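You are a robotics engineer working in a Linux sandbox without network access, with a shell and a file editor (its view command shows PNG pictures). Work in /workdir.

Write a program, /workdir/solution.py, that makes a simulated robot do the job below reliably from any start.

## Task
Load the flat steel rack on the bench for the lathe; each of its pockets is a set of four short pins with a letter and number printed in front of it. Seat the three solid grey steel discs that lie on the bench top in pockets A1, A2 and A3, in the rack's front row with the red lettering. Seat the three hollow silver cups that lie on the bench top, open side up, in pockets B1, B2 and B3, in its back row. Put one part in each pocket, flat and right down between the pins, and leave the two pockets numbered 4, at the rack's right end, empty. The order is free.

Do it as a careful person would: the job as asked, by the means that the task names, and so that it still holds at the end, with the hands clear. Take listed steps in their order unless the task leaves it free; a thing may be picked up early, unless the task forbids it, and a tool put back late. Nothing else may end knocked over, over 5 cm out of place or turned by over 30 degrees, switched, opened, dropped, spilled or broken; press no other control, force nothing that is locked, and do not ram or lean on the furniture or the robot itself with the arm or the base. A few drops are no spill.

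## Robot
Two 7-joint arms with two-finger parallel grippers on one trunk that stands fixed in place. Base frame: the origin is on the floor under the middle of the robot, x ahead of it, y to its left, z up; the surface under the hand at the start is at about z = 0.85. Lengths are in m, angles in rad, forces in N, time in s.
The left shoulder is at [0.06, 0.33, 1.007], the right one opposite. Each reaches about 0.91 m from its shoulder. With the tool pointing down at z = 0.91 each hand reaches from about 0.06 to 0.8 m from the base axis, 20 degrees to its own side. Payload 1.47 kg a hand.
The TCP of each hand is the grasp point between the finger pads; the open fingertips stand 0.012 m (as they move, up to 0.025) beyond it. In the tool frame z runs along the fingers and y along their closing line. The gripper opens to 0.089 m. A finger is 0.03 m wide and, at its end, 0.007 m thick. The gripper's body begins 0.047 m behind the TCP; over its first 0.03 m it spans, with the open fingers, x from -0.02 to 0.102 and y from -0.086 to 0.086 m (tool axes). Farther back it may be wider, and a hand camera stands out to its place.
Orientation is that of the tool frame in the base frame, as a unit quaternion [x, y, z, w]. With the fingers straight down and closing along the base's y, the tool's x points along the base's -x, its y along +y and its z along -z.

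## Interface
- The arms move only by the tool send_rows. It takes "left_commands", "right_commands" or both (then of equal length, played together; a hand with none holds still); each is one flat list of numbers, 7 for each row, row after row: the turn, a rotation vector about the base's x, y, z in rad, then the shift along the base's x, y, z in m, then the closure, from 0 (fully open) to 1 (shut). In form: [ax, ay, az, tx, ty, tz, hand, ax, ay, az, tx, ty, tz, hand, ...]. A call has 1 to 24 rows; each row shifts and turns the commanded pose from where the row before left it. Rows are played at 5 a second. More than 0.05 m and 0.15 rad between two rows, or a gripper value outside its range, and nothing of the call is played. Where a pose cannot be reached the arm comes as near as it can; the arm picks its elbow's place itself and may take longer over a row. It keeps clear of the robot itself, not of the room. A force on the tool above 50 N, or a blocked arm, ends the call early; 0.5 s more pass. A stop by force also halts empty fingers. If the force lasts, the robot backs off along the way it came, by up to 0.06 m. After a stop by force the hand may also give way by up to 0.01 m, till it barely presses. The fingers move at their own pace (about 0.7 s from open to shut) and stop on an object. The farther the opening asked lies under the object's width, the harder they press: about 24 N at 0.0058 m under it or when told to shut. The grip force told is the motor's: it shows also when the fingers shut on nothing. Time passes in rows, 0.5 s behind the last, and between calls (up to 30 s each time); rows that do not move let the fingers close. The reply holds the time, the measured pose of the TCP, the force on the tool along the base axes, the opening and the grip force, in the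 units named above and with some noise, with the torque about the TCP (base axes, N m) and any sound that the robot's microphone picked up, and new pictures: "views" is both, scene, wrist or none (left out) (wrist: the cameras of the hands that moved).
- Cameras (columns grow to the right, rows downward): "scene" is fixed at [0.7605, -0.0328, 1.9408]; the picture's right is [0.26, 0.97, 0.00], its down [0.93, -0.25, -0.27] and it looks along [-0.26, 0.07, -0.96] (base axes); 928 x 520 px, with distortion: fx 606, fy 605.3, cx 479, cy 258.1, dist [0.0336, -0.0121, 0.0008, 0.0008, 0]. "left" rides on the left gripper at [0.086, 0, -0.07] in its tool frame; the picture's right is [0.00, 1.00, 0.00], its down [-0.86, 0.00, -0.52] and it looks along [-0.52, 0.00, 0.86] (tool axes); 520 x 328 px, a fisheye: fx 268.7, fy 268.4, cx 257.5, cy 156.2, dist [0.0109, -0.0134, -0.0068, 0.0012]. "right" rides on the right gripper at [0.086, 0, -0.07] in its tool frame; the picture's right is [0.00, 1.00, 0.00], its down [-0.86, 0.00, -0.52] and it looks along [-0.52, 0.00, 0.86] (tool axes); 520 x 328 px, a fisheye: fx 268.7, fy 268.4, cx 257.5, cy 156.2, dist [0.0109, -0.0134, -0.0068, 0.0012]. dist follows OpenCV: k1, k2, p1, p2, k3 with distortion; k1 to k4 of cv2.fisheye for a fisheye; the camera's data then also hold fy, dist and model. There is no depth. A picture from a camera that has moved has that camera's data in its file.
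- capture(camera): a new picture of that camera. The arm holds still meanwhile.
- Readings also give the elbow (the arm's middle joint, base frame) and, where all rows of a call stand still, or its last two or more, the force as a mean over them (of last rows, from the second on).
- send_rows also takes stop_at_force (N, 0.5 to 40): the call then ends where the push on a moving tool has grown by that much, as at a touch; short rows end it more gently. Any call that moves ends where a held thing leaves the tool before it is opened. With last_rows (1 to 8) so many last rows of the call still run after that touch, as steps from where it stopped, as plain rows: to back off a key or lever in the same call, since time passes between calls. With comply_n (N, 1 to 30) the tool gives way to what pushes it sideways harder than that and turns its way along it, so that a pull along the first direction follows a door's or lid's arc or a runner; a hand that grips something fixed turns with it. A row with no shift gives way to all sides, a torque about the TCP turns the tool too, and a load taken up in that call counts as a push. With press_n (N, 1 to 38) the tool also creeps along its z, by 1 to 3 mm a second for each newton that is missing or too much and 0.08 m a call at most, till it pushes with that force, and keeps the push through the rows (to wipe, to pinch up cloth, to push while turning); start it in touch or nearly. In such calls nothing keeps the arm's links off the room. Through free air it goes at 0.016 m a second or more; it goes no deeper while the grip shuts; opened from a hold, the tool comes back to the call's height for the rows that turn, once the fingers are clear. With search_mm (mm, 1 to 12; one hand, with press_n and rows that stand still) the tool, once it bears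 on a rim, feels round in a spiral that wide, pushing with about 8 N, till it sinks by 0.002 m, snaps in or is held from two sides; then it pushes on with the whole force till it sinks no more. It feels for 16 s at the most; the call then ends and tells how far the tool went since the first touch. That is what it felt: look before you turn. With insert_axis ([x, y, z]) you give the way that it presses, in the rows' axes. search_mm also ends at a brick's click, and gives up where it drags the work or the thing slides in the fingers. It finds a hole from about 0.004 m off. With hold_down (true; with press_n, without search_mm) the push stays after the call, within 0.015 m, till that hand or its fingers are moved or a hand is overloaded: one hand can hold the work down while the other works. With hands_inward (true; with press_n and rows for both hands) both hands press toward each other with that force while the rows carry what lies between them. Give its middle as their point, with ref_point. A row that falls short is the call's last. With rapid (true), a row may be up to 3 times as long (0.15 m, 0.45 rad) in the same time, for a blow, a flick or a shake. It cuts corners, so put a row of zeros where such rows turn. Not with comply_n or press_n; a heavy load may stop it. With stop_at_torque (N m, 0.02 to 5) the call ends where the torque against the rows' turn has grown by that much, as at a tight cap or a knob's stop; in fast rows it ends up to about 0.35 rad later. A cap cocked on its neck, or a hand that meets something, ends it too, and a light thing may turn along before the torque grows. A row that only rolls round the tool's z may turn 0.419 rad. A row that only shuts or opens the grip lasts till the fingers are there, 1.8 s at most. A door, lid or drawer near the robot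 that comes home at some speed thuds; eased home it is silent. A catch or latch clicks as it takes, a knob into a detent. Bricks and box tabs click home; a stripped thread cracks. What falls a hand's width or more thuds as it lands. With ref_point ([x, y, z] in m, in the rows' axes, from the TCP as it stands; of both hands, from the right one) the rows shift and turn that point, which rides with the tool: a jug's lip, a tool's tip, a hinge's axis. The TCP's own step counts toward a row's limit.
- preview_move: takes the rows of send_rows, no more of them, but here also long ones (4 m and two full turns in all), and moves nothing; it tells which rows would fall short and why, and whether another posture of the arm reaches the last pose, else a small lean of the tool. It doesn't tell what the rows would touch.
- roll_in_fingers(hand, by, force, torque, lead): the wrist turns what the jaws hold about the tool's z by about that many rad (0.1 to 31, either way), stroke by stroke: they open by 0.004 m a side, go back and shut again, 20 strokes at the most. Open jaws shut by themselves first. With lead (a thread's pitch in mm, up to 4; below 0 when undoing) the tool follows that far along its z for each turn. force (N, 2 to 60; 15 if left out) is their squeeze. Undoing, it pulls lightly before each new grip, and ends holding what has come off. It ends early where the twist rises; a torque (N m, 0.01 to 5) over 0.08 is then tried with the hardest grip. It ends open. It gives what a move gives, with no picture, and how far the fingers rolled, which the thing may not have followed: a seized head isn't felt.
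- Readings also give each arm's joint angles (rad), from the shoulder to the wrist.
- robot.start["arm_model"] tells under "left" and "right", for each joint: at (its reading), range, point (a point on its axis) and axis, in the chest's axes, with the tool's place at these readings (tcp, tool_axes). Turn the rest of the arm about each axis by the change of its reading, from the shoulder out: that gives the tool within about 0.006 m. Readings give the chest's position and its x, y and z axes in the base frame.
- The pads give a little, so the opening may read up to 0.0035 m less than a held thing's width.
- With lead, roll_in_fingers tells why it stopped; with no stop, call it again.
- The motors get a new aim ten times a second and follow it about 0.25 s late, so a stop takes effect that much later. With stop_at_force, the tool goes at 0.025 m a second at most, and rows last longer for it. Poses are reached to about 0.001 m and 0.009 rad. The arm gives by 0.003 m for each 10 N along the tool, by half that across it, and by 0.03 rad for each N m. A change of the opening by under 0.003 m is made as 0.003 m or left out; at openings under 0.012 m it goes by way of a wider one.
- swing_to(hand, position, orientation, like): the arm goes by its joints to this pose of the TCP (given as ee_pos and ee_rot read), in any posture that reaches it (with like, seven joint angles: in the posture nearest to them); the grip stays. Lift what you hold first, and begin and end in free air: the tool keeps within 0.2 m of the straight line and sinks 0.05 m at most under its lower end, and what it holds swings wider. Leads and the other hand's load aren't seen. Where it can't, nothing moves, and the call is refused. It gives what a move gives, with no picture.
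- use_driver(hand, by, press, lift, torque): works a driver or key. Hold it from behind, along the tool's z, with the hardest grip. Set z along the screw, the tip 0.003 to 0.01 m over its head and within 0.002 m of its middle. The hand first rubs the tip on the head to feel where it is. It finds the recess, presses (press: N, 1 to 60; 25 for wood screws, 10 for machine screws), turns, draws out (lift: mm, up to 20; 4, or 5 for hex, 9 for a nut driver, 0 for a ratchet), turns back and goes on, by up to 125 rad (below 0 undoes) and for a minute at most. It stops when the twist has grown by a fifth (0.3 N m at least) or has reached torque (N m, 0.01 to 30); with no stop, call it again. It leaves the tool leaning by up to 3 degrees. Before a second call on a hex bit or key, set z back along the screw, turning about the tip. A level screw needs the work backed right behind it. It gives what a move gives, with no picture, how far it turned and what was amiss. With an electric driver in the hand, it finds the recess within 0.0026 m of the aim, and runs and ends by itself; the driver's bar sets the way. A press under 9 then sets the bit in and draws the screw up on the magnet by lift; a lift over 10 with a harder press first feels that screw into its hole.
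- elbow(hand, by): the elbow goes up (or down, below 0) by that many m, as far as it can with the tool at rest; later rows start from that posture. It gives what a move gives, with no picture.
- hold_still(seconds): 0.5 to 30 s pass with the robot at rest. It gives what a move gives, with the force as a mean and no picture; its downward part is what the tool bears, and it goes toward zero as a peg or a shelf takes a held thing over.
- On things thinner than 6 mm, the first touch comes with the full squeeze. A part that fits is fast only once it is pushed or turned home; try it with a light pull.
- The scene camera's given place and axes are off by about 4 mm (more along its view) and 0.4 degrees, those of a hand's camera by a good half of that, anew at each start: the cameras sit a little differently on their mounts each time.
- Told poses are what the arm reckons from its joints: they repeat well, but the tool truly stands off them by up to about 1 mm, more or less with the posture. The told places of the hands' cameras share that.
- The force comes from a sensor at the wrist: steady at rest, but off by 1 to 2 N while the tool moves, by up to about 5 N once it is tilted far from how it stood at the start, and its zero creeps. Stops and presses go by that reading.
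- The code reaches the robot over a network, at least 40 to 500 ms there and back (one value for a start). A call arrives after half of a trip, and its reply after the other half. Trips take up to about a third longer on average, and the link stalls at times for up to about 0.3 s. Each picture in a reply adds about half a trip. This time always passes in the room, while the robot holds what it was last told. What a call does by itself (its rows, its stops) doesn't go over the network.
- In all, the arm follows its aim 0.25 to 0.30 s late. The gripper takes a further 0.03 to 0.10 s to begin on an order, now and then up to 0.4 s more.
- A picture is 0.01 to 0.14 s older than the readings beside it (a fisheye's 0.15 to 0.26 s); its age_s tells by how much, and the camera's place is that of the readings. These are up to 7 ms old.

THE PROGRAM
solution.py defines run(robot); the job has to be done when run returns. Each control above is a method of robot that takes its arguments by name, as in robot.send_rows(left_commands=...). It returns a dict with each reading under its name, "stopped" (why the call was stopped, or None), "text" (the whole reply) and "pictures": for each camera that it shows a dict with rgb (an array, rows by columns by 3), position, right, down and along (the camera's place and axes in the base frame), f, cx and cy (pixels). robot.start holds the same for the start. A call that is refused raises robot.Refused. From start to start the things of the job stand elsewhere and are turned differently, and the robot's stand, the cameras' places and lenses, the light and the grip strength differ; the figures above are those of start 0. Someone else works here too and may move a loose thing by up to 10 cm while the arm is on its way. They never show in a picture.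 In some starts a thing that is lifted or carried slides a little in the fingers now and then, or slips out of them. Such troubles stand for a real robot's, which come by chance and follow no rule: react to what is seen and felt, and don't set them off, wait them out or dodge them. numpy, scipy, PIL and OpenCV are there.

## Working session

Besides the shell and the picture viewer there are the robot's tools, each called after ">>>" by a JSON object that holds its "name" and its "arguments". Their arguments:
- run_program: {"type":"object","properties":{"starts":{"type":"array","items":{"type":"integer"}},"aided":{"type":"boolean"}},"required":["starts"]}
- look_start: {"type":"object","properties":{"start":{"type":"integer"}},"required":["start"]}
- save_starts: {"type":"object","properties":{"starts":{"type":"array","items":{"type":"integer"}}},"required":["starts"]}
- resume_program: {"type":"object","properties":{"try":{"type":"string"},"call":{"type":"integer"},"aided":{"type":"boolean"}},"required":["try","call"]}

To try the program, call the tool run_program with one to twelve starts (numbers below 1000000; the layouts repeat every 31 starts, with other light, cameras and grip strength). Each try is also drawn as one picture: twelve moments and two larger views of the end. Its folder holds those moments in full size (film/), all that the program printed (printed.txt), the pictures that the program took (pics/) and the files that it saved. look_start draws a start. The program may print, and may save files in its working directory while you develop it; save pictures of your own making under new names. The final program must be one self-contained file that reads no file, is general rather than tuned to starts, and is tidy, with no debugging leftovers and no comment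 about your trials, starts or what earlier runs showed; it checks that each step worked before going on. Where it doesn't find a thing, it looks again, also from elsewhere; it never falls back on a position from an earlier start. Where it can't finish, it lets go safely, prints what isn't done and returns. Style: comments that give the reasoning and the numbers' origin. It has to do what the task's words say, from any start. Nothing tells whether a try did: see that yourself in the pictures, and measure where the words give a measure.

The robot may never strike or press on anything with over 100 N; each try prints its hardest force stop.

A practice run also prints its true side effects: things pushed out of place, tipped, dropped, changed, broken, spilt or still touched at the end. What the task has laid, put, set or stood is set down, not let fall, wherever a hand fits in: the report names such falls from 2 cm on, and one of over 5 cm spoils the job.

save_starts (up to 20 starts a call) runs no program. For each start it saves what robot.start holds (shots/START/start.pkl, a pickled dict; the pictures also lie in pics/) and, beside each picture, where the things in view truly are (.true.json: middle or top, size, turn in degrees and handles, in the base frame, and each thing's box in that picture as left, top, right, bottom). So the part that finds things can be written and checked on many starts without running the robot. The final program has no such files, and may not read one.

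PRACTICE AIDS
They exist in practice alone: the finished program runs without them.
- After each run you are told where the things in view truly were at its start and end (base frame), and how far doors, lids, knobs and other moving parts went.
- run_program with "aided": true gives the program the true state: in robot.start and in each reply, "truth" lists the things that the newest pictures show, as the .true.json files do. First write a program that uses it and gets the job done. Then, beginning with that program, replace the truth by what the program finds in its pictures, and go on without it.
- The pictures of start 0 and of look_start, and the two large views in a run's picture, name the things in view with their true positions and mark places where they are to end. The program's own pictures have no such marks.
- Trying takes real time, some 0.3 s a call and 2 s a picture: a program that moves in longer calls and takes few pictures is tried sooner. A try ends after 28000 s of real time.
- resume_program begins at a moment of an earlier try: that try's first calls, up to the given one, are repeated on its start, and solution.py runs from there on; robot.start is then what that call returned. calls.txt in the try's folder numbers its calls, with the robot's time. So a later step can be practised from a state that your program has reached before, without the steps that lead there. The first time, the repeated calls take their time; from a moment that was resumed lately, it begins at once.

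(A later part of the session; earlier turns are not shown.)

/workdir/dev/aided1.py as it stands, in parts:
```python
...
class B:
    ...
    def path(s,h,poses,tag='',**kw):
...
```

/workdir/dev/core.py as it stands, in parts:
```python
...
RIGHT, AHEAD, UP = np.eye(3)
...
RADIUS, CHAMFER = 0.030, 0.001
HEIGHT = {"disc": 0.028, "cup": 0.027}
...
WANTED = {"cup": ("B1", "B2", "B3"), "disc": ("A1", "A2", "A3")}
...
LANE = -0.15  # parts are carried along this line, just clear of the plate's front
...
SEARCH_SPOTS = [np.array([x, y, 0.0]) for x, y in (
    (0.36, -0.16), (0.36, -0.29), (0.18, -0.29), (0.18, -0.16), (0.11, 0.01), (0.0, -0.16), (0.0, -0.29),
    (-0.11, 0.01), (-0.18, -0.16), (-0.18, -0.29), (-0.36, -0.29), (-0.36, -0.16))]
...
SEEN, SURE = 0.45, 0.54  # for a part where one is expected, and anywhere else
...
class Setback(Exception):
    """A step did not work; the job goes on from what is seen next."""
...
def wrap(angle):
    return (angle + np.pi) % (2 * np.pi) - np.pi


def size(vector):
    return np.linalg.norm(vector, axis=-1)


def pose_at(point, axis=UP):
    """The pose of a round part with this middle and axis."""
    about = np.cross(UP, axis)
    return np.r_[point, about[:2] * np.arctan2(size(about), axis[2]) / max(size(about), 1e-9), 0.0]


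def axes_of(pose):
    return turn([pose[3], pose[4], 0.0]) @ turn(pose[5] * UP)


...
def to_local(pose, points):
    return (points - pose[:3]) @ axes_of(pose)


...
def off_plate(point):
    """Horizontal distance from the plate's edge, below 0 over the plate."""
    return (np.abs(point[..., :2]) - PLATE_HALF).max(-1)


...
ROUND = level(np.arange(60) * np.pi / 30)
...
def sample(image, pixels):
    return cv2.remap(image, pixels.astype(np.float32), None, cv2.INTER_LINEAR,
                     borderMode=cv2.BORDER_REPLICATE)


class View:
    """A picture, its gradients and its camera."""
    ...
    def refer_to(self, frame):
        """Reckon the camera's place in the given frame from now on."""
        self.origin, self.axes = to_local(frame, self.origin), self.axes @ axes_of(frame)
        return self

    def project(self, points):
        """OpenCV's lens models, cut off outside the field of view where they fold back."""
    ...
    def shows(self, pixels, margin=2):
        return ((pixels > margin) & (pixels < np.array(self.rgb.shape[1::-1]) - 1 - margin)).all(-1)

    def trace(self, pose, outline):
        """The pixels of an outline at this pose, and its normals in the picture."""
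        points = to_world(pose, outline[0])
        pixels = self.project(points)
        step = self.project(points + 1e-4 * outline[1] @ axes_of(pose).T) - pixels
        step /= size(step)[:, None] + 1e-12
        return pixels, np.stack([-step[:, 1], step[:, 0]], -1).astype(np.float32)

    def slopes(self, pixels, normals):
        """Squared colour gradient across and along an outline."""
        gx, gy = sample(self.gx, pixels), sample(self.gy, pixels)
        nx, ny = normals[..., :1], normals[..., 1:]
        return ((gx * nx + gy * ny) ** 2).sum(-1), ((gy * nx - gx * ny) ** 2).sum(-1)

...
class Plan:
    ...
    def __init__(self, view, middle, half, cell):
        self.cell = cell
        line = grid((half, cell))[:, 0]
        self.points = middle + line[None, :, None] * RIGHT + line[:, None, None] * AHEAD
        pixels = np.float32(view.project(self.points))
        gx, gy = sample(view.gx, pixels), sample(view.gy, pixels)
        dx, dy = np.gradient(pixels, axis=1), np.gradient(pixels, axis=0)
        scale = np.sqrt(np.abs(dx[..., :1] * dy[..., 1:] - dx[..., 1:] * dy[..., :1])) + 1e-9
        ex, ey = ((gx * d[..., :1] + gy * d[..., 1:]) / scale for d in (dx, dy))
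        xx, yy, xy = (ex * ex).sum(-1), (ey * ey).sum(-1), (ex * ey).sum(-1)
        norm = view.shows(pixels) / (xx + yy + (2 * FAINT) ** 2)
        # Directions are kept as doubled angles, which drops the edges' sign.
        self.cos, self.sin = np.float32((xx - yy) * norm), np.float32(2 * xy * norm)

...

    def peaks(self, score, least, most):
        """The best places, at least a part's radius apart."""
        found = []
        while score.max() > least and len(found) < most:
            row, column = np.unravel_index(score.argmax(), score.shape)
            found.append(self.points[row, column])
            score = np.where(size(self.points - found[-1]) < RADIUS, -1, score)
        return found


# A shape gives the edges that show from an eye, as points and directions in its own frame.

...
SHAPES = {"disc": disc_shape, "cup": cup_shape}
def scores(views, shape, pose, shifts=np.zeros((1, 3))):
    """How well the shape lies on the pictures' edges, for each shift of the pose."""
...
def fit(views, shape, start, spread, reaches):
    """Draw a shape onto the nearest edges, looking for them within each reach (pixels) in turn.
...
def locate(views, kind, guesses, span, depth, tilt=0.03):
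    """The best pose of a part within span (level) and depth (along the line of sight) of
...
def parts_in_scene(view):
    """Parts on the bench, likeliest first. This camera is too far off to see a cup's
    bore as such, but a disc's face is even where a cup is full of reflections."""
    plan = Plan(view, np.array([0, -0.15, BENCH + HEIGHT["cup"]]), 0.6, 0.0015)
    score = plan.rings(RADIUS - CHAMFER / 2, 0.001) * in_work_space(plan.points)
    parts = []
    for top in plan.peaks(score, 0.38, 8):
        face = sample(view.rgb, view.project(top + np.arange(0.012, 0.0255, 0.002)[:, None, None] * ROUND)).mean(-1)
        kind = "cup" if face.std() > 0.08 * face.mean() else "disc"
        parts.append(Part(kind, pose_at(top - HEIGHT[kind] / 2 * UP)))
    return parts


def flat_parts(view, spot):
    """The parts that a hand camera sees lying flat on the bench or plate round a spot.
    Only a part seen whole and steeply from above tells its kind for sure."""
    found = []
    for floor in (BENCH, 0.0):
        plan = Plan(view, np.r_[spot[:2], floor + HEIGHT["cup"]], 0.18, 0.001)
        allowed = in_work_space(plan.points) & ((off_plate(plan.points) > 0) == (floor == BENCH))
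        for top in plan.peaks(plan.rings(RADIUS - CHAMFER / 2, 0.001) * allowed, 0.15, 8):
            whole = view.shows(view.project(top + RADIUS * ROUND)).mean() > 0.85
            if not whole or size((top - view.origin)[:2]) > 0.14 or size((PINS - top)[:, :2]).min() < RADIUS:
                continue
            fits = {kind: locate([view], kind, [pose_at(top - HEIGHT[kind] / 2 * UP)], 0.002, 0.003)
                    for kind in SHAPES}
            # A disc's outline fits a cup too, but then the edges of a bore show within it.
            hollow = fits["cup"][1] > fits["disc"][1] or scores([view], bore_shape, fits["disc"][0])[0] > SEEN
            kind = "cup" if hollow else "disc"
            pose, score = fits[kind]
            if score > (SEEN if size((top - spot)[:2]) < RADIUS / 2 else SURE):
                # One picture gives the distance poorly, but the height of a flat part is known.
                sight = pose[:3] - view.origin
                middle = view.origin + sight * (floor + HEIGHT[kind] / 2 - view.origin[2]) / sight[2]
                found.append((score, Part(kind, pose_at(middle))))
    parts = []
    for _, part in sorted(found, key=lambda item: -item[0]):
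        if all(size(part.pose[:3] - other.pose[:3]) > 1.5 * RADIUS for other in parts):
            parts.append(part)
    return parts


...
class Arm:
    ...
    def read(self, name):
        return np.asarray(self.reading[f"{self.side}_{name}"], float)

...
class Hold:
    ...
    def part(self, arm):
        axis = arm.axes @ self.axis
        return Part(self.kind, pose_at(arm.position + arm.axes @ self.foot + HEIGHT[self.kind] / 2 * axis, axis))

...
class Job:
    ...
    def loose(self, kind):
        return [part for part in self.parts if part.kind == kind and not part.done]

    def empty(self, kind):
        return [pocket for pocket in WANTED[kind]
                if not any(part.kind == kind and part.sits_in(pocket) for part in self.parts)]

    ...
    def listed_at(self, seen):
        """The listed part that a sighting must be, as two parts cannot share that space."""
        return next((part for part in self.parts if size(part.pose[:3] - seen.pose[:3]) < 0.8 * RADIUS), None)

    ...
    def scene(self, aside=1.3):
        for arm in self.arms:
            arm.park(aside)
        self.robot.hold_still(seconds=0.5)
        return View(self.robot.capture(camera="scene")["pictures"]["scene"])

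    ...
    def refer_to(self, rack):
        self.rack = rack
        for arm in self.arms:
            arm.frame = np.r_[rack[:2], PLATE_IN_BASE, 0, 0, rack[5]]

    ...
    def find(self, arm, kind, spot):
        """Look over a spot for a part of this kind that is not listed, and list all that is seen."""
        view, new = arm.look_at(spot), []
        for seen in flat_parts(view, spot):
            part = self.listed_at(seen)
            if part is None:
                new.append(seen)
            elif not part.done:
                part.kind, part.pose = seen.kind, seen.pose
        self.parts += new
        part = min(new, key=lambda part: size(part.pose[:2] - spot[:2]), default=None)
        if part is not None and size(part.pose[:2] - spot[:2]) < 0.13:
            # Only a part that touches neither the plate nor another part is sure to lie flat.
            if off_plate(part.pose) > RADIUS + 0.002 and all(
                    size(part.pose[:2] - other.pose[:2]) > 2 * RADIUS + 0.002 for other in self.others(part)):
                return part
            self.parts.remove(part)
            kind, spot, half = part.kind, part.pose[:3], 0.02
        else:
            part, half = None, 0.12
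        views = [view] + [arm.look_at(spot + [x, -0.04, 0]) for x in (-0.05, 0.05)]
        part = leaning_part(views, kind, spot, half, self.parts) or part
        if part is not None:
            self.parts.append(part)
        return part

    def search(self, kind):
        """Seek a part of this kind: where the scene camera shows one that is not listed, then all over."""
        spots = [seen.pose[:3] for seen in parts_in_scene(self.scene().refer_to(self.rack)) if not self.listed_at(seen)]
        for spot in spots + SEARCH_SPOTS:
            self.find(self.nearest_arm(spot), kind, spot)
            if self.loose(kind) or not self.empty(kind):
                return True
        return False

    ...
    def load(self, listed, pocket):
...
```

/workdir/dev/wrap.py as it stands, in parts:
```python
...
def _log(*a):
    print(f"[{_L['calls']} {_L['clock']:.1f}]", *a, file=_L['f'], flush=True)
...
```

```bash
cd /workdir; grep -v "   rows" runs/006_start6/log.txt | grep -nE "next_move|SETBACK|flat_parts|plan_grip|leaning|parts_in_scene" | head -70
```

```text
3:[7 34.4] parts_in_scene cup [  19.5 -165.     1.5] t[0. 0.] <cup err [-0.1  0.3  0.5] tilt 0>; cup [-141.  -165.     1.5] t[0. 0.] <cup err [-0.7  0.3  0.5] tilt 0>; cup [-300.  -165.     1.5] t[0. 0.] <cup err [0.1 0.3 0.5] tilt 0>; disc [   0.  -355.5    1. ] t[0. 0.] <disc err [-1.2  0.7 -1. ] tilt 0>; disc [-142.5 -354.     1. ] t[0. 0.] <disc err [-0.8  0.8 -1. ] tilt 0>; disc [-264. -303.    1.] t[0. 0.] <disc err [ 2.1  2.3 -1. ] tilt 0>; cup [-208.5  -87.     1.5] t[0. 0.] <cup err [-68.2  78.3   0.5] tilt 0>; disc [ 448.5 -117.     1. ] t[0. 0.] <cup err [428.9  48.3  -0. ] tilt 0> (1.6s)
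5:[7 34.4] next_move =========== cup [  19.5 -165.     1.5] t[0. 0.] <cup err [-0.1  0.3  0.5] tilt 0> -> B3 (0.0s)
9:[14 68.9] flat_parts 0.79 cup [  20.4 -165.7    1.5] t[0. 0.] <cup err [ 0.8 -0.5  0.5] tilt 0> (0.6s)
10:[14 68.9] plan_grip heading -0.00 z [  0.   34.3 -93.9] offset [ 0. -5. 15.] (0.3s)
32:[44 107.0] next_move =========== cup [-141.  -165.     1.5] t[0. 0.] <cup err [-0.7  0.3  0.5] tilt 0> -> B2 (0.0s)
34:[49 113.3] flat_parts 0.82 cup [-140.1 -165.6    1.5] t[0. 0.] <cup err [ 0.2 -0.3  0.5] tilt 0> (0.8s)
35:[49 113.3] plan_grip heading -0.00 z [  0.   34.3 -93.9] offset [ 0. -5. 15.] (0.4s)
54:[76 147.0] next_move =========== cup [-300.  -165.     1.5] t[0. 0.] <cup err [0.1 0.3 0.5] tilt 0> -> B1 (0.0s)
56:[81 153.7] flat_parts 0.75 cup [-300.3 -166.1    1.5] t[0. 0.] <cup err [-0.2 -0.8  0.5] tilt 0> (0.8s)
57:[81 153.7] plan_grip heading -0.00 z [  0.   34.3 -93.9] offset [ 0. -5. 15.] (0.4s)
60:[87 161.1] SETBACK load the cup is no longer where it was seen
61:[87 161.1] next_move =========== cup [-300.3 -166.1    1.5] t[0. 0.] <cup err [98.8 -7.9  0.5] tilt 0> -> B1 (0.0s)
63:[91 164.7] flat_parts 0.78 cup [-401.  -159.3    1.5] t[0. 0.] <cup err [-1.9 -1.1  0.5] tilt 0> (1.0s)
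65:[91 164.7] next_move =========== cup [-401.  -159.3    1.5] t[0. 0.] <cup err [-1.9 -1.1  0.5] tilt 0> -> B1 (0.0s)
67:[94 168.3] flat_parts 0.77 cup [-400.  -161.     1.5] t[0. 0.] <cup err [-1.  -2.9  0.5] tilt 0> (1.2s)
68:[94 168.3] plan_grip heading -0.00 z [  0.   34.3 -93.9] offset [ 0. -5. 15.] (0.5s)
87:[121 204.8] next_move =========== disc [   0.  -355.5    1. ] t[0. 0.] <disc err [-1.2  0.7 -1. ] tilt 0> -> A3 (0.0s)
89:[126 211.2] flat_parts 0.95 disc [   1.7 -355.6    2. ] t[0. 0.] <disc err [0.6 0.6 0. ] tilt 0>; 0.92 disc [-139.9 -355.3    2. ] t[0. 0.] <disc err [ 1.8 -0.5  0. ] tilt 0> (1.2s)
90:[126 211.2] plan_grip heading -1.30 z [ 33.    9.2 -93.9] offset [-4.8 -1.3 15. ] (0.5s)
99:[145 236.2] SETBACK load the right hand was stopped in row 6 (right hand): the held thing left the tool; the commanded pose is now the measured one
100:[145 236.2] next_move =========== disc [-139.9 -355.3    2. ] t[0. 0.] <disc err [ 1.8 -0.5  0. ] tilt 0> -> A2 (0.0s)
102:[149 240.2] flat_parts 0.85 disc [-140.5 -355.1    2. ] t[0. 0.] <disc err [ 1.1 -0.4  0. ] tilt 0>; 0.68 cup [-267.2 -306.4    1.5] t[0. 0.] <disc err [-1.1 -1.1 -0.5] tilt 0> (1.2s)
103:[149 240.2] plan_grip heading -0.10 z [  3.4  34.1 -93.9] offset [-0.5 -5.  15. ] (0.5s)
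124:[179 275.8] next_move =========== disc [  30.7 -242.2    2. ] t[0. 0.] <disc err [15.4 63.  -0. ] tilt 0> -> A3 (0.0s)
126:[184 281.4] flat_parts 0.94 disc [  15.5 -304.6    2. ] t[0. 0.] <disc err [0.2 0.7 0. ] tilt 0> (0.8s)
128:[184 281.4] next_move =========== disc [  15.5 -304.6    2. ] t[0. 0.] <disc err [0.2 0.7 0. ] tilt 0> -> A3 (0.0s)
130:[187 284.5] flat_parts 0.94 disc [  15.5 -304.3    2. ] t[0. 0.] <disc err [0.2 0.9 0. ] tilt 0> (1.0s)
131:[187 284.5] plan_grip heading -1.10 z [ 30.6  15.6 -93.9] offset [-4.5 -2.3 15. ] (0.5s)
150:[220 327.0] parts_in_scene cup [-165.    52.5    1.5] t[0. 0.] <cup err [  0.    2.1 -11.5] tilt 0>; cup [-52.5  52.5   1.5] t[0. 0.] <cup err [  2.2   2.1 -11.5] tilt 0>; cup [57.  52.5  1.5] t[0. 0.] <cup err [  2.1   2.8 -11.5] tilt 0>; disc [ 57.  -49.5   1. ] t[0. 0.] <disc err [  2.8   0.5 -13. ] tilt 0>; disc [-264. -303.    1.] t[0. 0.] <disc err [ 2.1  2.3 -1. ] tilt 0>; disc [-54. -48.   1.] t[0. 0.] <disc err [  1.4   1.3 -13. ] tilt 0>; cup [-208.5  -87.     1.5] t[0. 0.] <cup err [ -43.5 -137.4  -11.5] tilt 0>; disc [ 448.5 -117.     1. ] t[0. 0.] <disc err [394.3 -67.  -13. ] tilt 0> (2.1s)
152:[224 336.3] flat_parts none (0.7s)
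158:[230 342.0] leaning_part None (5.7s)
160:[233 353.7] flat_parts 0.57 disc [ 469.  -113.2    2. ] t[0. 0.] <disc err [414.8 -63.2 -12. ] tilt 0> (0.9s)
162:[233 353.7] next_move =========== disc [ 469.  -113.2    2. ] t[0. 0.] <disc err [414.8 -63.2 -12. ] tilt 0> -> A1 (0.0s)
164:[236 357.0] flat_parts 0.62 disc [ 469.6 -113.8    2. ] t[0. 0.] <disc err [415.4 -63.8 -12. ] tilt 0> (0.7s)
165:[236 357.0] plan_grip heading -0.00 z [  0.   34.3 -93.9] offset [ 0. -5. 15.] (0.5s)
178:[258 381.2] SETBACK load the fingers did not close on the disc
179:[258 381.2] next_move =========== disc [ 470.  -109.1  -10.7] t[-0.2 -0. ] <disc err [415.8 -59.1 -24.7] tilt 0> -> A1 (0.0s)
181:[262 384.6] flat_parts 0.65 disc [ 472.  -111.1    2. ] t[0. 0.] <disc err [417.8 -61.1 -12. ] tilt 0> (0.8s)
182:[262 384.6] plan_grip heading -0.00 z [  0.   34.3 -93.9] offset [ 0. -5. 15.] (0.5s)
199:[289 408.2] SETBACK load the disc keeps moving
200:[289 408.2] next_move =========== disc [ 471.6 -108.4   -8.8] t[0.1 0. ] <disc err [417.4 -58.4 -22.8] tilt 0> -> A1 (0.0s)
202:[293 411.6] flat_parts 0.63 disc [ 469.5 -112.3    2. ] t[0. 0.] <disc err [415.3 -62.3 -12. ] tilt 0> (0.7s)
203:[293 411.6] plan_grip heading -0.00 z [  0.   34.3 -93.9] offset [ 0. -5. 15.] (0.4s)
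214:[312 432.3] SETBACK load the fingers did not close on the disc
215:[312 432.3] next_move =========== disc [ 473.4 -111.5   -7.6] t[-0.1  0. ] <disc err [419.2 -61.5 -21.6] tilt 0> -> A1 (0.0s)
217:[316 435.8] flat_parts 0.62 disc [ 470.  -113.1    2. ] t[0. 0.] <disc err [415.8 -63.1 -12. ] tilt 0> (0.7s)
218:[316 435.8] plan_grip heading -0.00 z [  0.   34.3 -93.9] offset [ 0. -5. 15.] (0.5s)
225:[328 450.1] SETBACK load the disc is not between the fingers
226:[328 450.1] next_move =========== disc [ 474.8 -111.    -3.6] t[-0.3  0.1] <disc err [420.6 -61.  -17.6] tilt 0> -> A1 (0.0s)
228:[332 453.5] flat_parts 0.64 disc [ 468.3 -112.5    2. ] t[0. 0.] <disc err [414.1 -62.5 -12. ] tilt 0> (0.7s)
229:[332 453.5] plan_grip heading -0.00 z [  0.   34.3 -93.9] offset [ 0. -5. 15.] (0.6s)
240:[351 474.8] SETBACK load the fingers did not close on the disc
241:[351 474.8] next_move =========== disc [ 469.5 -109.1  -11.4] t[-0.2  0.2] <disc err [415.3 -59.1 -25.4] tilt 0> -> A1 (0.0s)
243:[355 478.3] flat_parts 0.63 disc [ 469.6 -112.9    2. ] t[0. 0.] <disc err [415.4 -62.9 -12. ] tilt 0> (0.7s)
244:[355 478.3] plan_grip heading -0.00 z [  0.   34.3 -93.9] offset [ 0. -5. 15.] (0.5s)
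261:[382 504.3] SETBACK load the disc is not between the fingers
262:[382 504.3] next_move =========== disc [ 474.1 -113.2  -15.1] t[-0.2 -0.1] <disc err [419.9 -63.2 -29.1] tilt 0> -> A1 (0.0s)
264:[386 507.8] flat_parts 0.62 disc [ 469.1 -113.3    2. ] t[0. 0.] <disc err [414.9 -63.3 -12. ] tilt 0> (0.7s)
265:[386 507.8] plan_grip heading -0.00 z [  0.   34.3 -93.9] offset [ 0. -5. 15.] (0.4s)
282:[414 535.5] SETBACK load the fingers did not close on the disc
283:[414 535.5] next_move =========== disc [ 472.7 -111.5  -10.9] t[-0.5  0.2] <disc err [418.5 -61.5 -24.9] tilt 0> -> A1 (0.0s)
285:[418 538.9] flat_parts 0.65 disc [ 469.7 -112.5    2. ] t[0. 0.] <disc err [415.5 -62.5 -12. ] tilt 0> (0.6s)
286:[418 538.9] plan_grip heading -0.00 z [  0.   34.3 -93.9] offset [ 0. -5. 15.] (0.5s)
293:[431 556.8] SETBACK load the fingers did not close on the disc
294:[431 556.8] next_move =========== disc [ 474.3 -109.8   -3.7] t[-0.  -0.1] <disc err [420.1 -59.8 -17.7] tilt 0> -> A1 (0.0s)
296:[435 560.3] flat_parts 0.63 disc [ 469.8 -112.6    2. ] t[0. 0.] <disc err [415.6 -62.6 -12. ] tilt 0> (0.7s)
297:[435 560.3] plan_grip heading -0.50 z [ 16.4  30.1 -93.9] offset [-2.4 -4.4 15. ] (0.4s)
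314:[463 588.1] SETBACK load the fingers did not close on the disc
315:[463 588.1] next_move =========== disc [ 471.5 -110.2  -15.6] t[-0.  -0.1] <disc err [417.3 -60.2 -29.6] tilt 0> -> A1 (0.0s)
317:[467 591.9] flat_parts 0.65 disc [ 469.7 -113.1    2. ] t[0. 0.] <disc err [415.5 -63.1 -12. ] tilt 0> (0.6s)
```

```bash
cd /workdir && grep -v "   rows" runs/006_start6/log.txt | sed -n '86,104p;159,178p'; echo; grep -v "   rows" runs/006_start0/log.txt | grep -E "next_move|SETBACK|flat_parts|plan_grip|leaning|parts_in_scene"; grep -B3 -A3 '!!.*left the tool' runs/006_start0/log.txt | cut -c1-260
```

```text
[121 204.8] load ended (5.2s)
[121 204.8] next_move =========== disc [   0.  -355.5    1. ] t[0. 0.] <disc err [-1.2  0.7 -1. ] tilt 0> -> A3 (0.0s)
[126 211.2] look #31 right [  -0.2 -409.1  130.4] (0.1s)
[126 211.2] flat_parts 0.95 disc [   1.7 -355.6    2. ] t[0. 0.] <disc err [0.6 0.6 0. ] tilt 0>; 0.92 disc [-139.9 -355.3    2. ] t[0. 0.] <disc err [ 1.8 -0.5  0. ] tilt 0> (1.2s)
[126 211.2] plan_grip heading -1.30 z [ 33.    9.2 -93.9] offset [-4.8 -1.3 15. ] (0.5s)
[130 218.4] look #32 right [  -2.3 -357.5   58.8] (0.1s)
[130 218.4] locate 0.93 disc [   1.4 -359.     2.2] t[0.1 0. ] <disc err [ 0.2 -2.8  0.2] tilt 0> (0.1s)
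[133 220.7] look #33 right [  -3.7 -360.3   59. ] (0.1s)
[133 220.7] locate 0.94 disc [   1.3 -357.8    1.6] t[-0.1  0.1] <disc err [ 0.1 -1.7 -0.4] tilt 0> (0.1s)
[136 223.0] look #34 right [  -3.1 -359.1   58.7] (0.1s)
[136 223.0] locate 0.93 disc [   1.1 -358.6    2. ] t[-0.1  0. ] <disc err [-0.1 -2.4 -0. ] tilt 0> (0.1s)
[139 226.9] look #35 right [  -3.9 -359.5   18. ] (0.1s)
[139 226.9] locate 0.90 disc [   0.9 -359.2    0.4] t[0.1 0.1] <disc err [-0.2 -3.  -1.6] tilt 0> (0.2s)
[145 236.2] SETBACK load the right hand was stopped in row 6 (right hand): the held thing left the tool; the commanded pose is now the measured one
[145 236.2] next_move =========== disc [-139.9 -355.3    2. ] t[0. 0.] <disc err [ 1.8 -0.5  0. ] tilt 0> -> A2 (0.0s)
[149 240.2] look #36 right [-139.8 -409.6  129.4] (0.1s)
[149 240.2] flat_parts 0.85 disc [-140.5 -355.1    2. ] t[0. 0.] <disc err [ 1.1 -0.4  0. ] tilt 0>; 0.68 cup [-267.2 -306.4    1.5] t[0. 0.] <disc err [-1.1 -1.1 -0.5] tilt 0> (1.2s)
[149 240.2] plan_grip heading -0.10 z [  3.4  34.1 -93.9] offset [-0.5 -5.  15. ] (0.5s)
[153 245.8] look #37 right [-141.  -361.2   58.9] (0.1s)
[233 353.7] look #58 right [ 448.6 -171.5  129.9] (0.1s)
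[233 353.7] flat_parts 0.57 disc [ 469.  -113.2    2. ] t[0. 0.] <disc err [414.8 -63.2 -12. ] tilt 0> (0.9s)
[233 353.7] search ended (9.9s)
[233 353.7] next_move =========== disc [ 469.  -113.2    2. ] t[0. 0.] <disc err [414.8 -63.2 -12. ] tilt 0> -> A1 (0.0s)
[236 357.0] look #59 right [ 468.8 -168.8  129.9] (0.1s)
[236 357.0] flat_parts 0.62 disc [ 469.6 -113.8    2. ] t[0. 0.] <disc err [415.4 -63.8 -12. ] tilt 0> (0.7s)
[236 357.0] plan_grip heading -0.00 z [  0.   34.3 -93.9] offset [ 0. -5. 15.] (0.5s)
[240 362.8] look #60 right [ 470.5 -119.4   58.4] (0.1s)
[240 362.8] locate 0.64 disc [ 470.9 -107.8   -1.4] t[ 0. -0.] <disc err [416.7 -57.8 -15.4] tilt 0> (0.1s)
[243 365.1] look #61 right [ 470.8 -113.2   59.4] (0.1s)
[243 365.1] locate 0.59 disc [ 474.1 -107.4   -5. ] t[-0.  0.] <disc err [419.9 -57.4 -19. ] tilt 0> (0.1s)
[246 367.4] look #62 right [ 474.7 -112.2   58.5] (0.1s)
[246 367.4] locate 0.59 disc [ 475.5 -108.3   -8.8] t[-0. -0.] <disc err [421.3 -58.3 -22.8] tilt 0> (0.1s)
[249 369.7] look #63 right [ 475.1 -113.4   59.5] (0.1s)
[249 369.7] locate 0.62 disc [ 470.5 -109.7  -12.2] t[-0.1  0. ] <disc err [416.3 -59.7 -26.2] tilt 0> (0.1s)
[252 372.1] look #64 right [ 470.2 -114.3   59.4] (0.1s)
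[252 372.1] locate 0.62 disc [ 470.  -109.    -8.2] t[-0.1 -0. ] <disc err [415.8 -59.  -22.2] tilt 0> (0.1s)
[255 376.0] look #65 right [ 470.9 -114.5   16.9] (0.1s)
[255 376.0] locate 0.56 disc [ 470.  -109.1  -10.7] t[-0.2 -0. ] <disc err [415.8 -59.1 -24.7] tilt 0> (0.1s)
[258 381.2] SETBACK load the fingers did not close on the disc

[7 34.0] parts_in_scene cup [  21.  -166.5    1.5] t[0. 0.] <cup err [ 1.  -1.5  0.5] tilt 0>; cup [-139.5 -166.5    1.5] t[0. 0.] <cup err [ 0.5 -1.5  0.5] tilt 0>; cup [-300.  -166.5    1.5] t[0. 0.] <cup err [ 0.  -1.5  0.5] tilt 0>; disc [-399. -282.    1.] t[0. 0.] <disc err [ 1. -1. -1.] tilt 0>; disc [ 217.5 -294.     1. ] t[0. 0.] <disc err [ 1.5 -1.  -1. ] tilt 0>; disc [   7.5 -270.     1. ] t[0. 0.] <disc err [ 1.5 -2.  -1. ] tilt 0>; cup [ 460.5 -102.     1.5] t[0. 0.] <disc err [244.5 191.   -0.5] tilt 0>; cup [ 436.5 -120.     1.5] t[0. 0.] <disc err [220.5 173.   -0.5] tilt 0> (1.0s)
[7 34.0] next_move =========== cup [  21.  -166.5    1.5] t[0. 0.] <cup err [ 1.  -1.5  0.5] tilt 0> -> B3 (0.0s)
[14 68.8] flat_parts 0.81 disc [   5.8 -267.9    2. ] t[0. 0.] <disc err [-0.2  0.1  0. ] tilt 0>; 0.68 cup [  20.1 -165.5    1.5] t[0. 0.] <cup err [ 0.1 -0.5  0.5] tilt 0> (0.7s)
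[14 68.8] plan_grip heading -0.00 z [  0.   34.3 -93.9] offset [ 0. -5. 15.] (0.2s)
[47 114.6] next_move =========== cup [-139.5 -166.5    1.5] t[0. 0.] <cup err [ 0.5 -1.5  0.5] tilt 0> -> B2 (0.0s)
[52 121.6] flat_parts 0.71 cup [-140.  -165.3    1.5] t[0. 0.] <cup err [ 0.  -0.3  0.5] tilt 0> (0.8s)
[52 121.6] plan_grip heading -0.00 z [  0.   34.3 -93.9] offset [ 0. -5. 15.] (0.4s)
[79 166.5] next_move =========== cup [-300.  -166.5    1.5] t[0. 0.] <cup err [ 0.  -1.5  0.5] tilt 0> -> B1 (0.0s)
[84 174.0] flat_parts 0.69 cup [-300.1 -164.7    1.5] t[0. 0.] <cup err [-0.1  0.3  0.5] tilt 0> (0.8s)
[84 174.0] plan_grip heading -0.00 z [  0.   34.3 -93.9] offset [ 0. -5. 15.] (0.5s)
[111 215.2] next_move =========== disc [-399. -282.    1.] t[0. 0.] <disc err [ 1. -1. -1.] tilt 0> -> A1 (0.0s)
[116 223.7] flat_parts 0.94 disc [-400.  -280.2    2. ] t[0. 0.] <disc err [-0.   0.8  0. ] tilt 0> (1.2s)
[116 223.7] plan_grip heading -0.00 z [  0.   34.3 -93.9] offset [ 0. -5. 15.] (0.4s)
[135 251.7] SETBACK load the right hand was stopped in row 4 (right hand): the held thing left the tool; the commanded pose is now the measured one
[135 251.7] next_move =========== disc [ 217.5 -294.     1. ] t[0. 0.] <disc err [ 1.5 -1.  -1. ] tilt 0> -> A3 (0.0s)
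[139 257.7] flat_parts 0.90 disc [ 215.2 -293.9    2. ] t[0. 0.] <disc err [-0.8 -0.9  0. ] tilt 0> (1.1s)
[139 257.7] plan_grip heading 0.40 z [-13.4  31.6 -93.9] offset [ 1.9 -4.6 15. ] (0.5s)
[155 283.3] SETBACK load the right hand was stopped in row 9 (right hand): the held thing left the tool; the commanded pose is now the measured one
[155 283.3] next_move =========== disc [   5.8 -267.9    2. ] t[0. 0.] <disc err [-0.2  0.1  0. ] tilt 0> -> A2 (0.0s)
[159 287.4] flat_parts 0.85 disc [ 110.2 -201.2    2. ] t[0. 0.] <disc err [-1.8 -1.2  0. ] tilt 0>; 0.56 disc [   5.1 -269.     2. ] t[0. 0.] <disc err [-0.9 -1.   0. ] tilt 0> (0.8s)
[159 287.4] plan_grip heading -0.00 z [  0.   34.3 -93.9] offset [ 0. -5. 15.] (0.3s)
[183 323.1] next_move =========== disc [-324.5 -238.6    2. ] t[0. 0.] <disc err [65.5 38.4 -0. ] tilt 0> -> A1 (0.0s)
[188 330.7] flat_parts 0.82 disc [-391.1 -276.6    2. ] t[0. 0.] <disc err [-1.1  0.4  0. ] tilt 0> (1.0s)
[188 330.7] next_move =========== disc [-391.1 -276.6    2. ] t[0. 0.] <disc err [-1.1  0.4  0. ] tilt 0> -> A1 (0.0s)
[191 334.9] flat_parts 0.92 disc [-390.3 -276.1    2. ] t[0. 0.] <disc err [-0.3  0.9  0. ] tilt 0> (1.0s)
[191 334.9] plan_grip heading -0.00 z [  0.   34.3 -93.9] offset [ 0. -5. 15.] (0.7s)
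[206 358.4] SETBACK load the right hand was stopped in row 4 (right hand): the held thing left the tool; the commanded pose is now the measured one
[206 358.4] next_move =========== disc [-390.7 -276.6    2. ] t[0. 0.] <disc err [-0.7  0.4 -0. ] tilt 0> -> A1 (0.0s)
[210 362.4] flat_parts 0.90 disc [-392.8 -277.9    2. ] t[0. 0.] <disc err [-0.8  1.1  0. ] tilt 0> (1.0s)
[210 362.4] plan_grip heading -0.00 z [  0.   34.3 -93.9] offset [ 0. -5. 15.] (0.4s)
[234 399.0] next_move =========== disc [  58.6 -153.2    2. ] t[0. 0.] <disc err [-53.4  46.8  -0. ] tilt 0> -> A3 (0.0s)
[239 406.5] flat_parts 0.89 disc [ 110.5 -200.5    2. ] t[0. 0.] <disc err [-1.5 -0.5  0. ] tilt 0> (0.9s)
[245 413.7] leaning_part None (5.6s)
[245 413.7] next_move =========== disc [ 110.5 -200.5    2. ] t[0. 0.] <disc err [-1.5 -0.5  0. ] tilt 0> -> A3 (0.0s)
[248 422.2] flat_parts 0.89 disc [ 111.2 -200.7    2. ] t[0. 0.] <disc err [-0.8 -0.7  0. ] tilt 0> (0.7s)
[248 422.2] plan_grip heading -0.00 z [  0.   34.3 -93.9] offset [ 0. -5. 15.] (0.5s)
[129 241.3] locate 0.89 disc [-399.9 -280.5    0.5] t[-0.7  0.1] <disc err [ 0.1  0.5 -1.5] tilt 0> (0.2s)
[130 243.7]    rows right 1  [0.3793, 0.1994, 0.8794] q [ 0.7  0.6  0.6  1.7 -0.8  1.   1.6] F [1.1, 2.5, 0.2] 0.06 24.0 
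[131 245.3]    rows right 4  [0.3795, 0.1989, 0.9228] q [ 0.6  0.5  0.6  1.6 -0.7  1.   1.5] F [0.4, 0.7, -6.5] 0.06 23.7 
[132 247.1]    rows right 11  [0.421, 0.1241, 0.9237] q [ 0.5  0.3  0.6  1.9 -0.6  0.9  1.4] F [0.8, 1.2, -0.2] 0.0 19.2 !!['stopped in row 4 (right hand): the held thing left the tool; the commanded pose is now the measured one']
[134 250.0]    rows right 1  [0.4211, 0.1241, 0.9237] q [ 0.5  0.3  0.6  1.9 -0.6  0.9  1.4] F [0.4, 1.1, -0.3] 0.0763 0.0 
[135 251.7]    rows right 4  [0.4208, 0.1241, 0.9653] q [ 0.5  0.3  0.6  1.8 -0.6  1.   1.3] F [0.5, 1.0, -0.3] 0.0763 0.1 
[135 251.7] SETBACK load the right hand was stopped in row 4 (right hand): the held thing left the tool; the commanded pose is now the measured one
--
[149 271.7] locate 0.90 disc [ 216.1 -293.6    1.1] t[0.1 0.1] <disc err [ 0.1 -0.6 -0.9] tilt 0> (0.1s)
[150 274.2]    rows right 1  [0.3682, -0.4189, 0.8794] q [ 0.3 -0.7 -0.8  2.9 -0.5  0.6 -0.5] F [0.8, 0.6, 0.5] 0.0595 23.9 
[151 276.0]    rows right 4  [0.3675, -0.4186, 0.9234] q [ 0.3 -0.9 -0.7  2.8 -0.4  0.8 -0.4] F [0.2, 0.8, -6.3] 0.0595 23.5 
[152 278.8]    rows right 9  [0.5076, -0.2594, 0.9236] q [ 0.5 -0.2 -0.4  2.5 -0.3  0.5  0.4] F [0.2, 0.9, 0.1] 0.0 17.6 !!['stopped in row 9 (right hand): the held thing left the tool; the commanded pose is now the measured one']
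[154 281.7]    rows right 1  [0.5076, -0.2596, 0.9235] q [ 0.5 -0.2 -0.4  2.5 -0.3  0.5  0.4] F [0.1, 0.6, -0.1] 0.0768 0.1 
[155 283.3]    rows right 4  [0.5079, -0.26, 0.966] q [ 0.5 -0.3 -0.3  2.4 -0.3  0.6  0.3] F [0.4, 0.8, -0.3] 0.0768 0.1 
[155 283.3] SETBACK load the right hand was stopped in row 9 (right hand): the held thing left the tool; the commanded pose is now the measured one
--
[201 349.6] look #49 right [-389.9 -281.    17.4] (0.1s)
[201 349.6] locate 0.88 disc [-390.  -276.5    0.9] t[-0.4 -0. ] <disc err [ 0.   0.5 -1.1] tilt 0> (0.1s)
[202 351.9]    rows right 1  [0.384, 0.1897, 0.8795] q [ 0.8  0.5  0.3  1.7 -0.6  0.9  1.5] F [0.1, 0.1, 1.1] 0.06 24.6 
[203 353.8]    rows right 4  [0.3844, 0.1903, 0.9244] q [ 0.8  0.4  0.3  1.7 -0.6  1.   1.4] F [0.5, 1.0, 0.1] 0.0 19.7 !!['stopped in row 4 (right hand): the held thing left the tool; the commanded pose is now the measured one']
[205 356.8]    rows right 1  [0.3841, 0.1902, 0.9248] q [ 0.8  0.4  0.3  1.7 -0.6  1.   1.4] F [0.3, 1.3, 0.1] 0.0768 0.0 
[206 358.4]    rows right 4  [0.3843, 0.1901, 0.9667] q [ 0.8  0.4  0.3  1.6 -0.5  1.1  1.4] F [0.6, 0.9, 0.0] 0.0768 0.1 
[206 358.4] SETBACK load the right hand was stopped in row 4 (right hand): the held thing left the tool; the commanded pose is now the measured one
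```

```bash
cd /workdir && cat > /tmp/a.py <<'EOF'
import sys,pickle; sys.path.insert(0,'dev')
from core import *
np.set_printoptions(precision=2,suppress=True,linewidth=220)
V={v['n']:v for v in pickle.load(open('runs/006_start6/views.pkl','rb'))}
out=[]
for n,xy in ((36,(-0.2672,-0.3064)),(59,(0.4696,-0.1138)),(60,(0.47,-0.108))):
    v=V[n];w=View(v['pic']);w.origin,w.axes=v['origin'],v['axes']
    im=cv2.resize(v['pic']['rgb'][...,::-1],None,fx=2,fy=2,interpolation=cv2.INTER_CUBIC)
    for k,col in (('disc',(0,255,0)),('cup',(0,0,255))):
        p,s=locate([w],k,[pose_at(np.r_[xy,0.002])],0.003,0.003);print(n,k,p[:3]*1000,s,scores([w],bore_shape,p),fit([w],SHAPES[k],p,[1e-4]*6,[2])[1])
        if k=='cup' and n==36 or k=='disc' and n!=36:
          for q in w.trace(p,SHAPES[k](to_local(p,w.origin)))[0][::2]: cv2.circle(im,tuple((q*2+.5).astype(int)),1,col,-1)
    out.append(im[:420])
cv2.imwrite('dev/m.png',np.vstack(out))
EOF
python3 /tmp/a.py
```

```text
36 disc [-267.33 -304.3     1.75] 0.94420195 [0.5] 0.40393570012279917
36 cup [-263.73 -305.56    7.33] 0.7536213 [0.62] 0.26942736674648
59 disc [ 467.98 -113.32    1.9 ] 0.6555701 [0.36] 0.12942774693171183
59 cup [ 471.39 -111.7     2.26] 0.50042754 [0.46] 0.2115962739883517
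60 disc [ 471.04 -107.26   -1.42] 0.6425211 [0.49] 0.1686515433883125
60 cup [ 470.15 -105.45    1.67] 0.55239904 [0.56] 0.14743327885722193
```

View /workdir/dev/m.png

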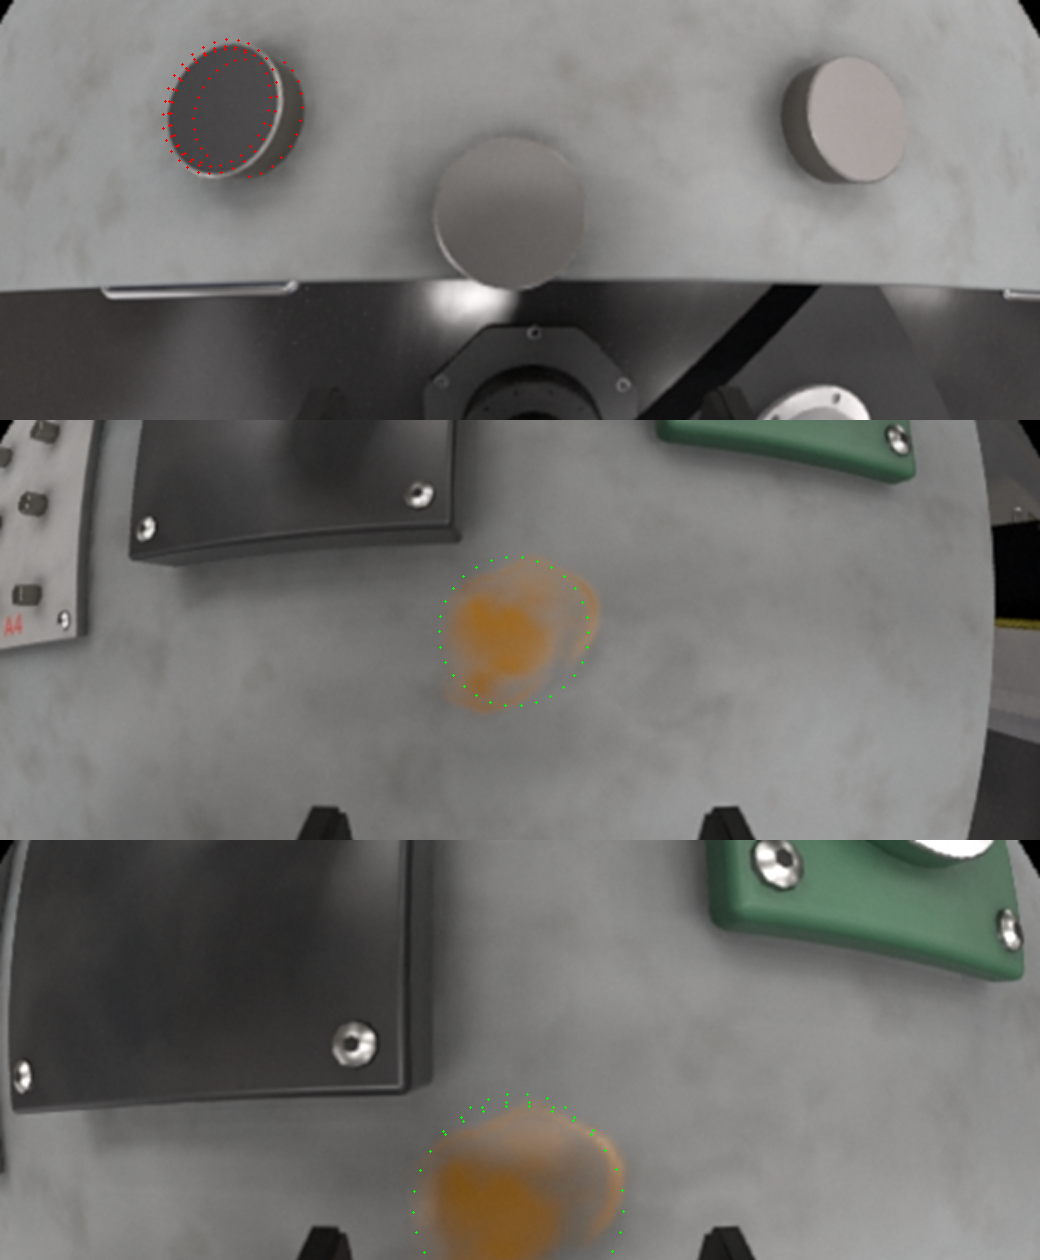

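```bash
cd /workdir && cat > dev/t_kind.py <<'EOF'
import sys,time,pickle; sys.path.insert(0,'dev')
import core
from core import *
np.set_printoptions(precision=2,suppress=True,linewidth=220)
E={}
def strength(w,shape,pose):
    px,n=w.trace(pose,shape(to_local(pose,w.origin)))
    a,b=w.slopes(px[None],n)
    return np.median(np.sqrt(a))
def tint(w,top):
    face=sample(w.rgb,w.project(top+np.arange(0.002,0.0255,0.003)[:,None,None]*ROUND)).mean((0,1))
    bg=np.median(w.rgb,axis=(0,1))
    q=face/bg
    return np.ptp(q)/q.mean(), np.ptp(face)/face.mean()
for r in sys.argv[1:]:
  for v in pickle.load(open(f'runs/{r}/views.pkl','rb'))[:75]:
    if not v['caller'].startswith(('find','inspect')):continue
    w=View(v['pic']);w.origin,w.axes=v['origin'],v['axes']
    for k,c,t in v['true']+[('stain',np.array([.47,-.112,.002]),0)]:
        d=size((c-w.origin)[:2])
        if t>3 or d>0.16 or w.shows(w.project(c+0.03*ROUND+0.014*UP)).mean()<0.85:continue
        f={q:locate([w],q,[pose_at(c)],0.002,0.003) for q in SHAPES}
        p=f['disc'][0]
        E.setdefault((k,d>0.08),[]).append([f['disc'][1],f['cup'][1],f['cup'][1]/f['disc'][1],scores([w],bore_shape,p)[0],strength(w,bore_shape,p)/strength(w,disc_shape,p),strength(w,bore_shape,f['cup'][0])/strength(w,disc_shape,p),*tint(w,c+.014*UP)])
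names='disc cup ratio bore strength strength2 tint tint0'.split()
for k in sorted(E):
    print(k,len(E[k]))
    for n,row in zip(names,np.percentile(E[k],[0,5,50,95,100],axis=0).T):print('    ',n,row)
EOF
export OMP_NUM_THREADS=1 OPENBLAS_NUM_THREADS=1; time python3 dev/t_kind.py 005_start0 005_start2 004_start5 004_start6 004_start21 006_start0 006_start5 006_start6 006_start21
```

```text
('cup', np.False_) 58
     disc [0.83 0.85 0.91 0.98 0.98]
     cup [0.69 0.73 0.82 0.92 0.94]
     ratio [0.75 0.77 0.89 1.   1.04]
     bore [0.55 0.62 0.73 0.91 0.95]
     strength [0.31 0.33 0.48 1.37 1.98]
     strength2 [0.36 0.39 0.55 1.29 1.92]
     tint [0.01 0.01 0.02 0.03 0.03]
     tint0 [0.01 0.01 0.04 0.05 0.06]
('cup', np.True_) 9
     disc [0.74 0.77 0.83 0.92 0.92]
     cup [0.68 0.69 0.74 0.86 0.89]
     ratio [0.84 0.85 0.89 0.96 0.97]
     bore [0.58 0.59 0.64 0.83 0.89]
     strength [0.4  0.44 0.83 1.   1.01]
     strength2 [0.44 0.47 0.89 1.1  1.11]
     tint [0.01 0.01 0.02 0.02 0.03]
     tint0 [0.01 0.01 0.03 0.05 0.05]
('disc', np.False_) 52
     disc [0.6  0.65 0.88 0.97 0.97]
     cup [0.27 0.3  0.44 0.56 0.61]
     ratio [0.36 0.38 0.49 0.65 0.69]
     bore [-0.06 -0.02  0.07  0.22  0.32]
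     strength [0.04 0.05 0.12 0.3  0.34]
     strength2 [0.06 0.08 0.16 0.36 0.39]
     tint [0.01 0.02 0.04 0.05 0.06]
     tint0 [0.   0.02 0.04 0.1  0.1 ]
('disc', np.True_) 45
     disc [0.47 0.53 0.74 0.93 0.95]
     cup [0.29 0.3  0.46 0.68 0.76]
     ratio [0.45 0.48 0.61 0.77 0.82]
     bore [0.01 0.04 0.14 0.41 0.51]
     strength [0.05 0.06 0.11 0.19 0.22]
     strength2 [0.05 0.09 0.17 0.26 0.37]
     tint [0.02 0.02 0.03 0.05 0.05]
     tint0 [0.   0.01 0.04 0.07 0.09]
('stain', np.False_) 4
     disc [0.64 0.64 0.65 0.66 0.66]
     cup [0.52 0.52 0.52 0.53 0.53]
     ratio [0.78 0.78 0.81 0.82 0.83]
     bore [0.32 0.33 0.36 0.39 0.39]
     strength [0.48 0.49 0.63 0.7  0.7 ]
     strength2 [0.84 0.84 0.93 1.04 1.05]
     tint [0.52 0.53 0.63 0.65 0.65]
     tint0 [0.55 0.57 0.67 0.68 0.68]
real	0m23.998s
user	0m19.223s
sys	0m4.678s
```

```bash
cd /workdir && cat > /tmp/p.py <<'EOF'
s=open('/workdir/dev/core.py').read()
def rep(a,b,n=1):
    global s
    assert s.count(a)==n,(a,s.count(a))
    s=s.replace(a,b)
rep('''    def slopes(self, pixels, normals):''','''    def face(self, top):
        """The colours within the rim of a part whose top is there."""
        return sample(self.rgb, self.project(top + np.arange(0.012, 0.0255, 0.002)[:, None, None] * ROUND))

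    def slopes(self, pixels, normals):''')
rep('''        self.cell = cell
''','''        self.view, self.cell = view, cell
''')
a=s.index("    def peaks(self, score, least, most):");b=s.index("# A shape gives the edges")
s=s[:a]+'''    def tops(self, score, least, most):
        """The best places for a part's top, at least a radius apart. Steel is grey: its colour
        channels differ by a tenth at most, those of a round rust stain by a half."""
        found = []
        while score.max() > least and len(found) < most:
            top = self.points[np.unravel_index(score.argmax(), score.shape)]
            score = np.where(size(self.points - top) < RADIUS, -1, score)
            colour = self.view.face(top).mean((0, 1))
            if np.ptp(colour) < 0.25 * colour.mean():
                found.append(top)
        return found


'''+s[b:]
rep("plan.peaks(","plan.tops(",3)
rep('''        face = sample(view.rgb, view.project(top + np.arange(0.012, 0.0255, 0.002)[:, None, None] * ROUND)).mean(-1)
''','''        face = view.face(top).mean(-1)
''')
rep('''            fits = {kind: locate([view], kind, [pose_at(top - HEIGHT[kind] / 2 * UP)], 0.002, 0.003)
                    for kind in SHAPES}
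            # A disc's outline fits a cup too, but then the edges of a bore show within it.
            hollow = fits["cup"][1] > fits["disc"][1] or scores([view], bore_shape, fits["disc"][0])[0] > SEEN
            kind = "cup" if hollow else "disc"
            pose, score = fits[kind]
''','''            # A disc's outline fits a cup too, but then the edges of a bore show within it.
            for kind in ("disc", "cup"):
                pose, score = locate([view], kind, [pose_at(top - HEIGHT[kind] / 2 * UP)], 0.002, 0.003)
                if scores([view], bore_shape, pose)[0] < SEEN:
                    break
''')
rep('''    Only a part seen whole and steeply from above tells its kind for sure."""''','''    Only those that it sees whole and fairly steeply from above are taken."""''')
rep('''                part.kind, part.pose = seen.kind, seen.pose
''','''                part.pose = seen.pose
                if size((seen.pose[:3] - view.origin)[:2]) < 0.08:  # from aside, a rim's glare may pass for a bore
                    part.kind = seen.kind
''')
rep('''        return [part for part in self.parts if part.kind == kind and not part.done]
''','''        """The parts still to be seated, but for any that six grips have failed on."""
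        return [part for part in self.parts if part.kind == kind and not part.done and len(part.failed) < 6]
''')
rep('''        """Seek a part of this kind: where the scene camera shows one that is not listed, then all over."""
        spots = [seen.pose[:3] for seen in parts_in_scene(self.scene().refer_to(self.rack)) if not self.listed_at(seen)]
        for spot in spots + SEARCH_SPOTS:
''','''        """Seek a part of this kind: among those that the scene camera shows and that are not listed,
        among those that may have been taken for the other kind, and then all over."""
        unlisted = [seen for seen in parts_in_scene(self.scene().refer_to(self.rack)) if not self.listed_at(seen)]
        doubtful = [part for other in WANTED for part in self.loose(other)]
        surplus = [part for part in doubtful if len(self.loose(part.kind)) > len(self.empty(part.kind))]
        for spot in [part.pose[:3] for part in surplus or unlisted + doubtful] + SEARCH_SPOTS:
''')
open('/workdir/dev/core.py','w').write(s)
EOF
python3 /tmp/p.py; cat > dev/drop.py <<'EOF'

# ======================= DEV DROP TEST =======================
_rng = np.random.default_rng(SEED)
_drops = dict(n=0, last=False)
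_carry = Job.carry
def _dropping(self, arm, part, goal):
    from_bench = off_plate(part.foot) > RADIUS
    if off_plate(goal) > 0 or _drops['n'] >= NDROPS or (not from_bench and _rng.random() < 0.6):
        return _carry(self, arm, part, goal)
    _drops['n'] += 1
    y = _rng.uniform(-0.125, goal[1] - 0.005)
    _carry(self, arm, part, np.array([goal[0] + _rng.normal() * 0.003, LANE, 0.0]))
    n = int((y - LANE) / 0.025) + 1
    to_base = axes_of(arm.frame); step = to_base @ ((y - LANE) / n * AHEAD)
    rows = [[0, 0, 0, *step, 1]] * n + [[0, 0, 0, *step, 0.1]] * 1
    arm.closure = 0.1
    arm.reading = arm.robot.send_rows(**{arm.side + '_commands': np.ravel(rows).tolist()})
    _log('DROP at', y)
    raise Setback('test drop')
Job.carry = _dropping
EOF
cat > dev/mk.sh <<'EOF'
#!/bin/bash
# mk.sh            -> logged version;  mk.sh SEED NDROPS -> drop test
cd /workdir
cat dev/core.py dev/wrap.py > solution.py
if [ -n "$1" ]; then echo "SEED, NDROPS = $1, $2" >> solution.py; cat dev/drop.py >> solution.py; fi
python3 -c "import solution"
EOF
chmod +x dev/mk.sh; dev/mk.sh 1 7; export OMP_NUM_THREADS=1 OPENBLAS_NUM_THREADS=1; python3 dev/t_flat2.py 006_start0 006_start5 006_start21
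```

```text
006_start0 21  disc 0.56 e[ 7.2 11.5  0. ] d0.15
006_start21 6  disc 0.55 e[-8.5 10.5  0. ] d0.15
39
('disc', np.True_) 37 [[ 0.1  0.3  1.1  2.1  2.4]
 [53.2 60.1 73.7 94.1 97.3]
 [-6.8 -0.7 12.2 29.5 35.2]]
('cup', np.True_) 29 [[ 0.   0.2  0.6  1.6  2.2]
 [68.4 70.2 81.8 89.2 92.9]
 [59.4 62.6 77.7 90.5 94.7]]
('disc', np.False_) 4 [[ 0.5  0.6  7.4 13.6 13.6]
 [54.7 55.  62.6 69.4 69.5]
 [ 4.5  5.2 11.7 17.8 18.5]]
```

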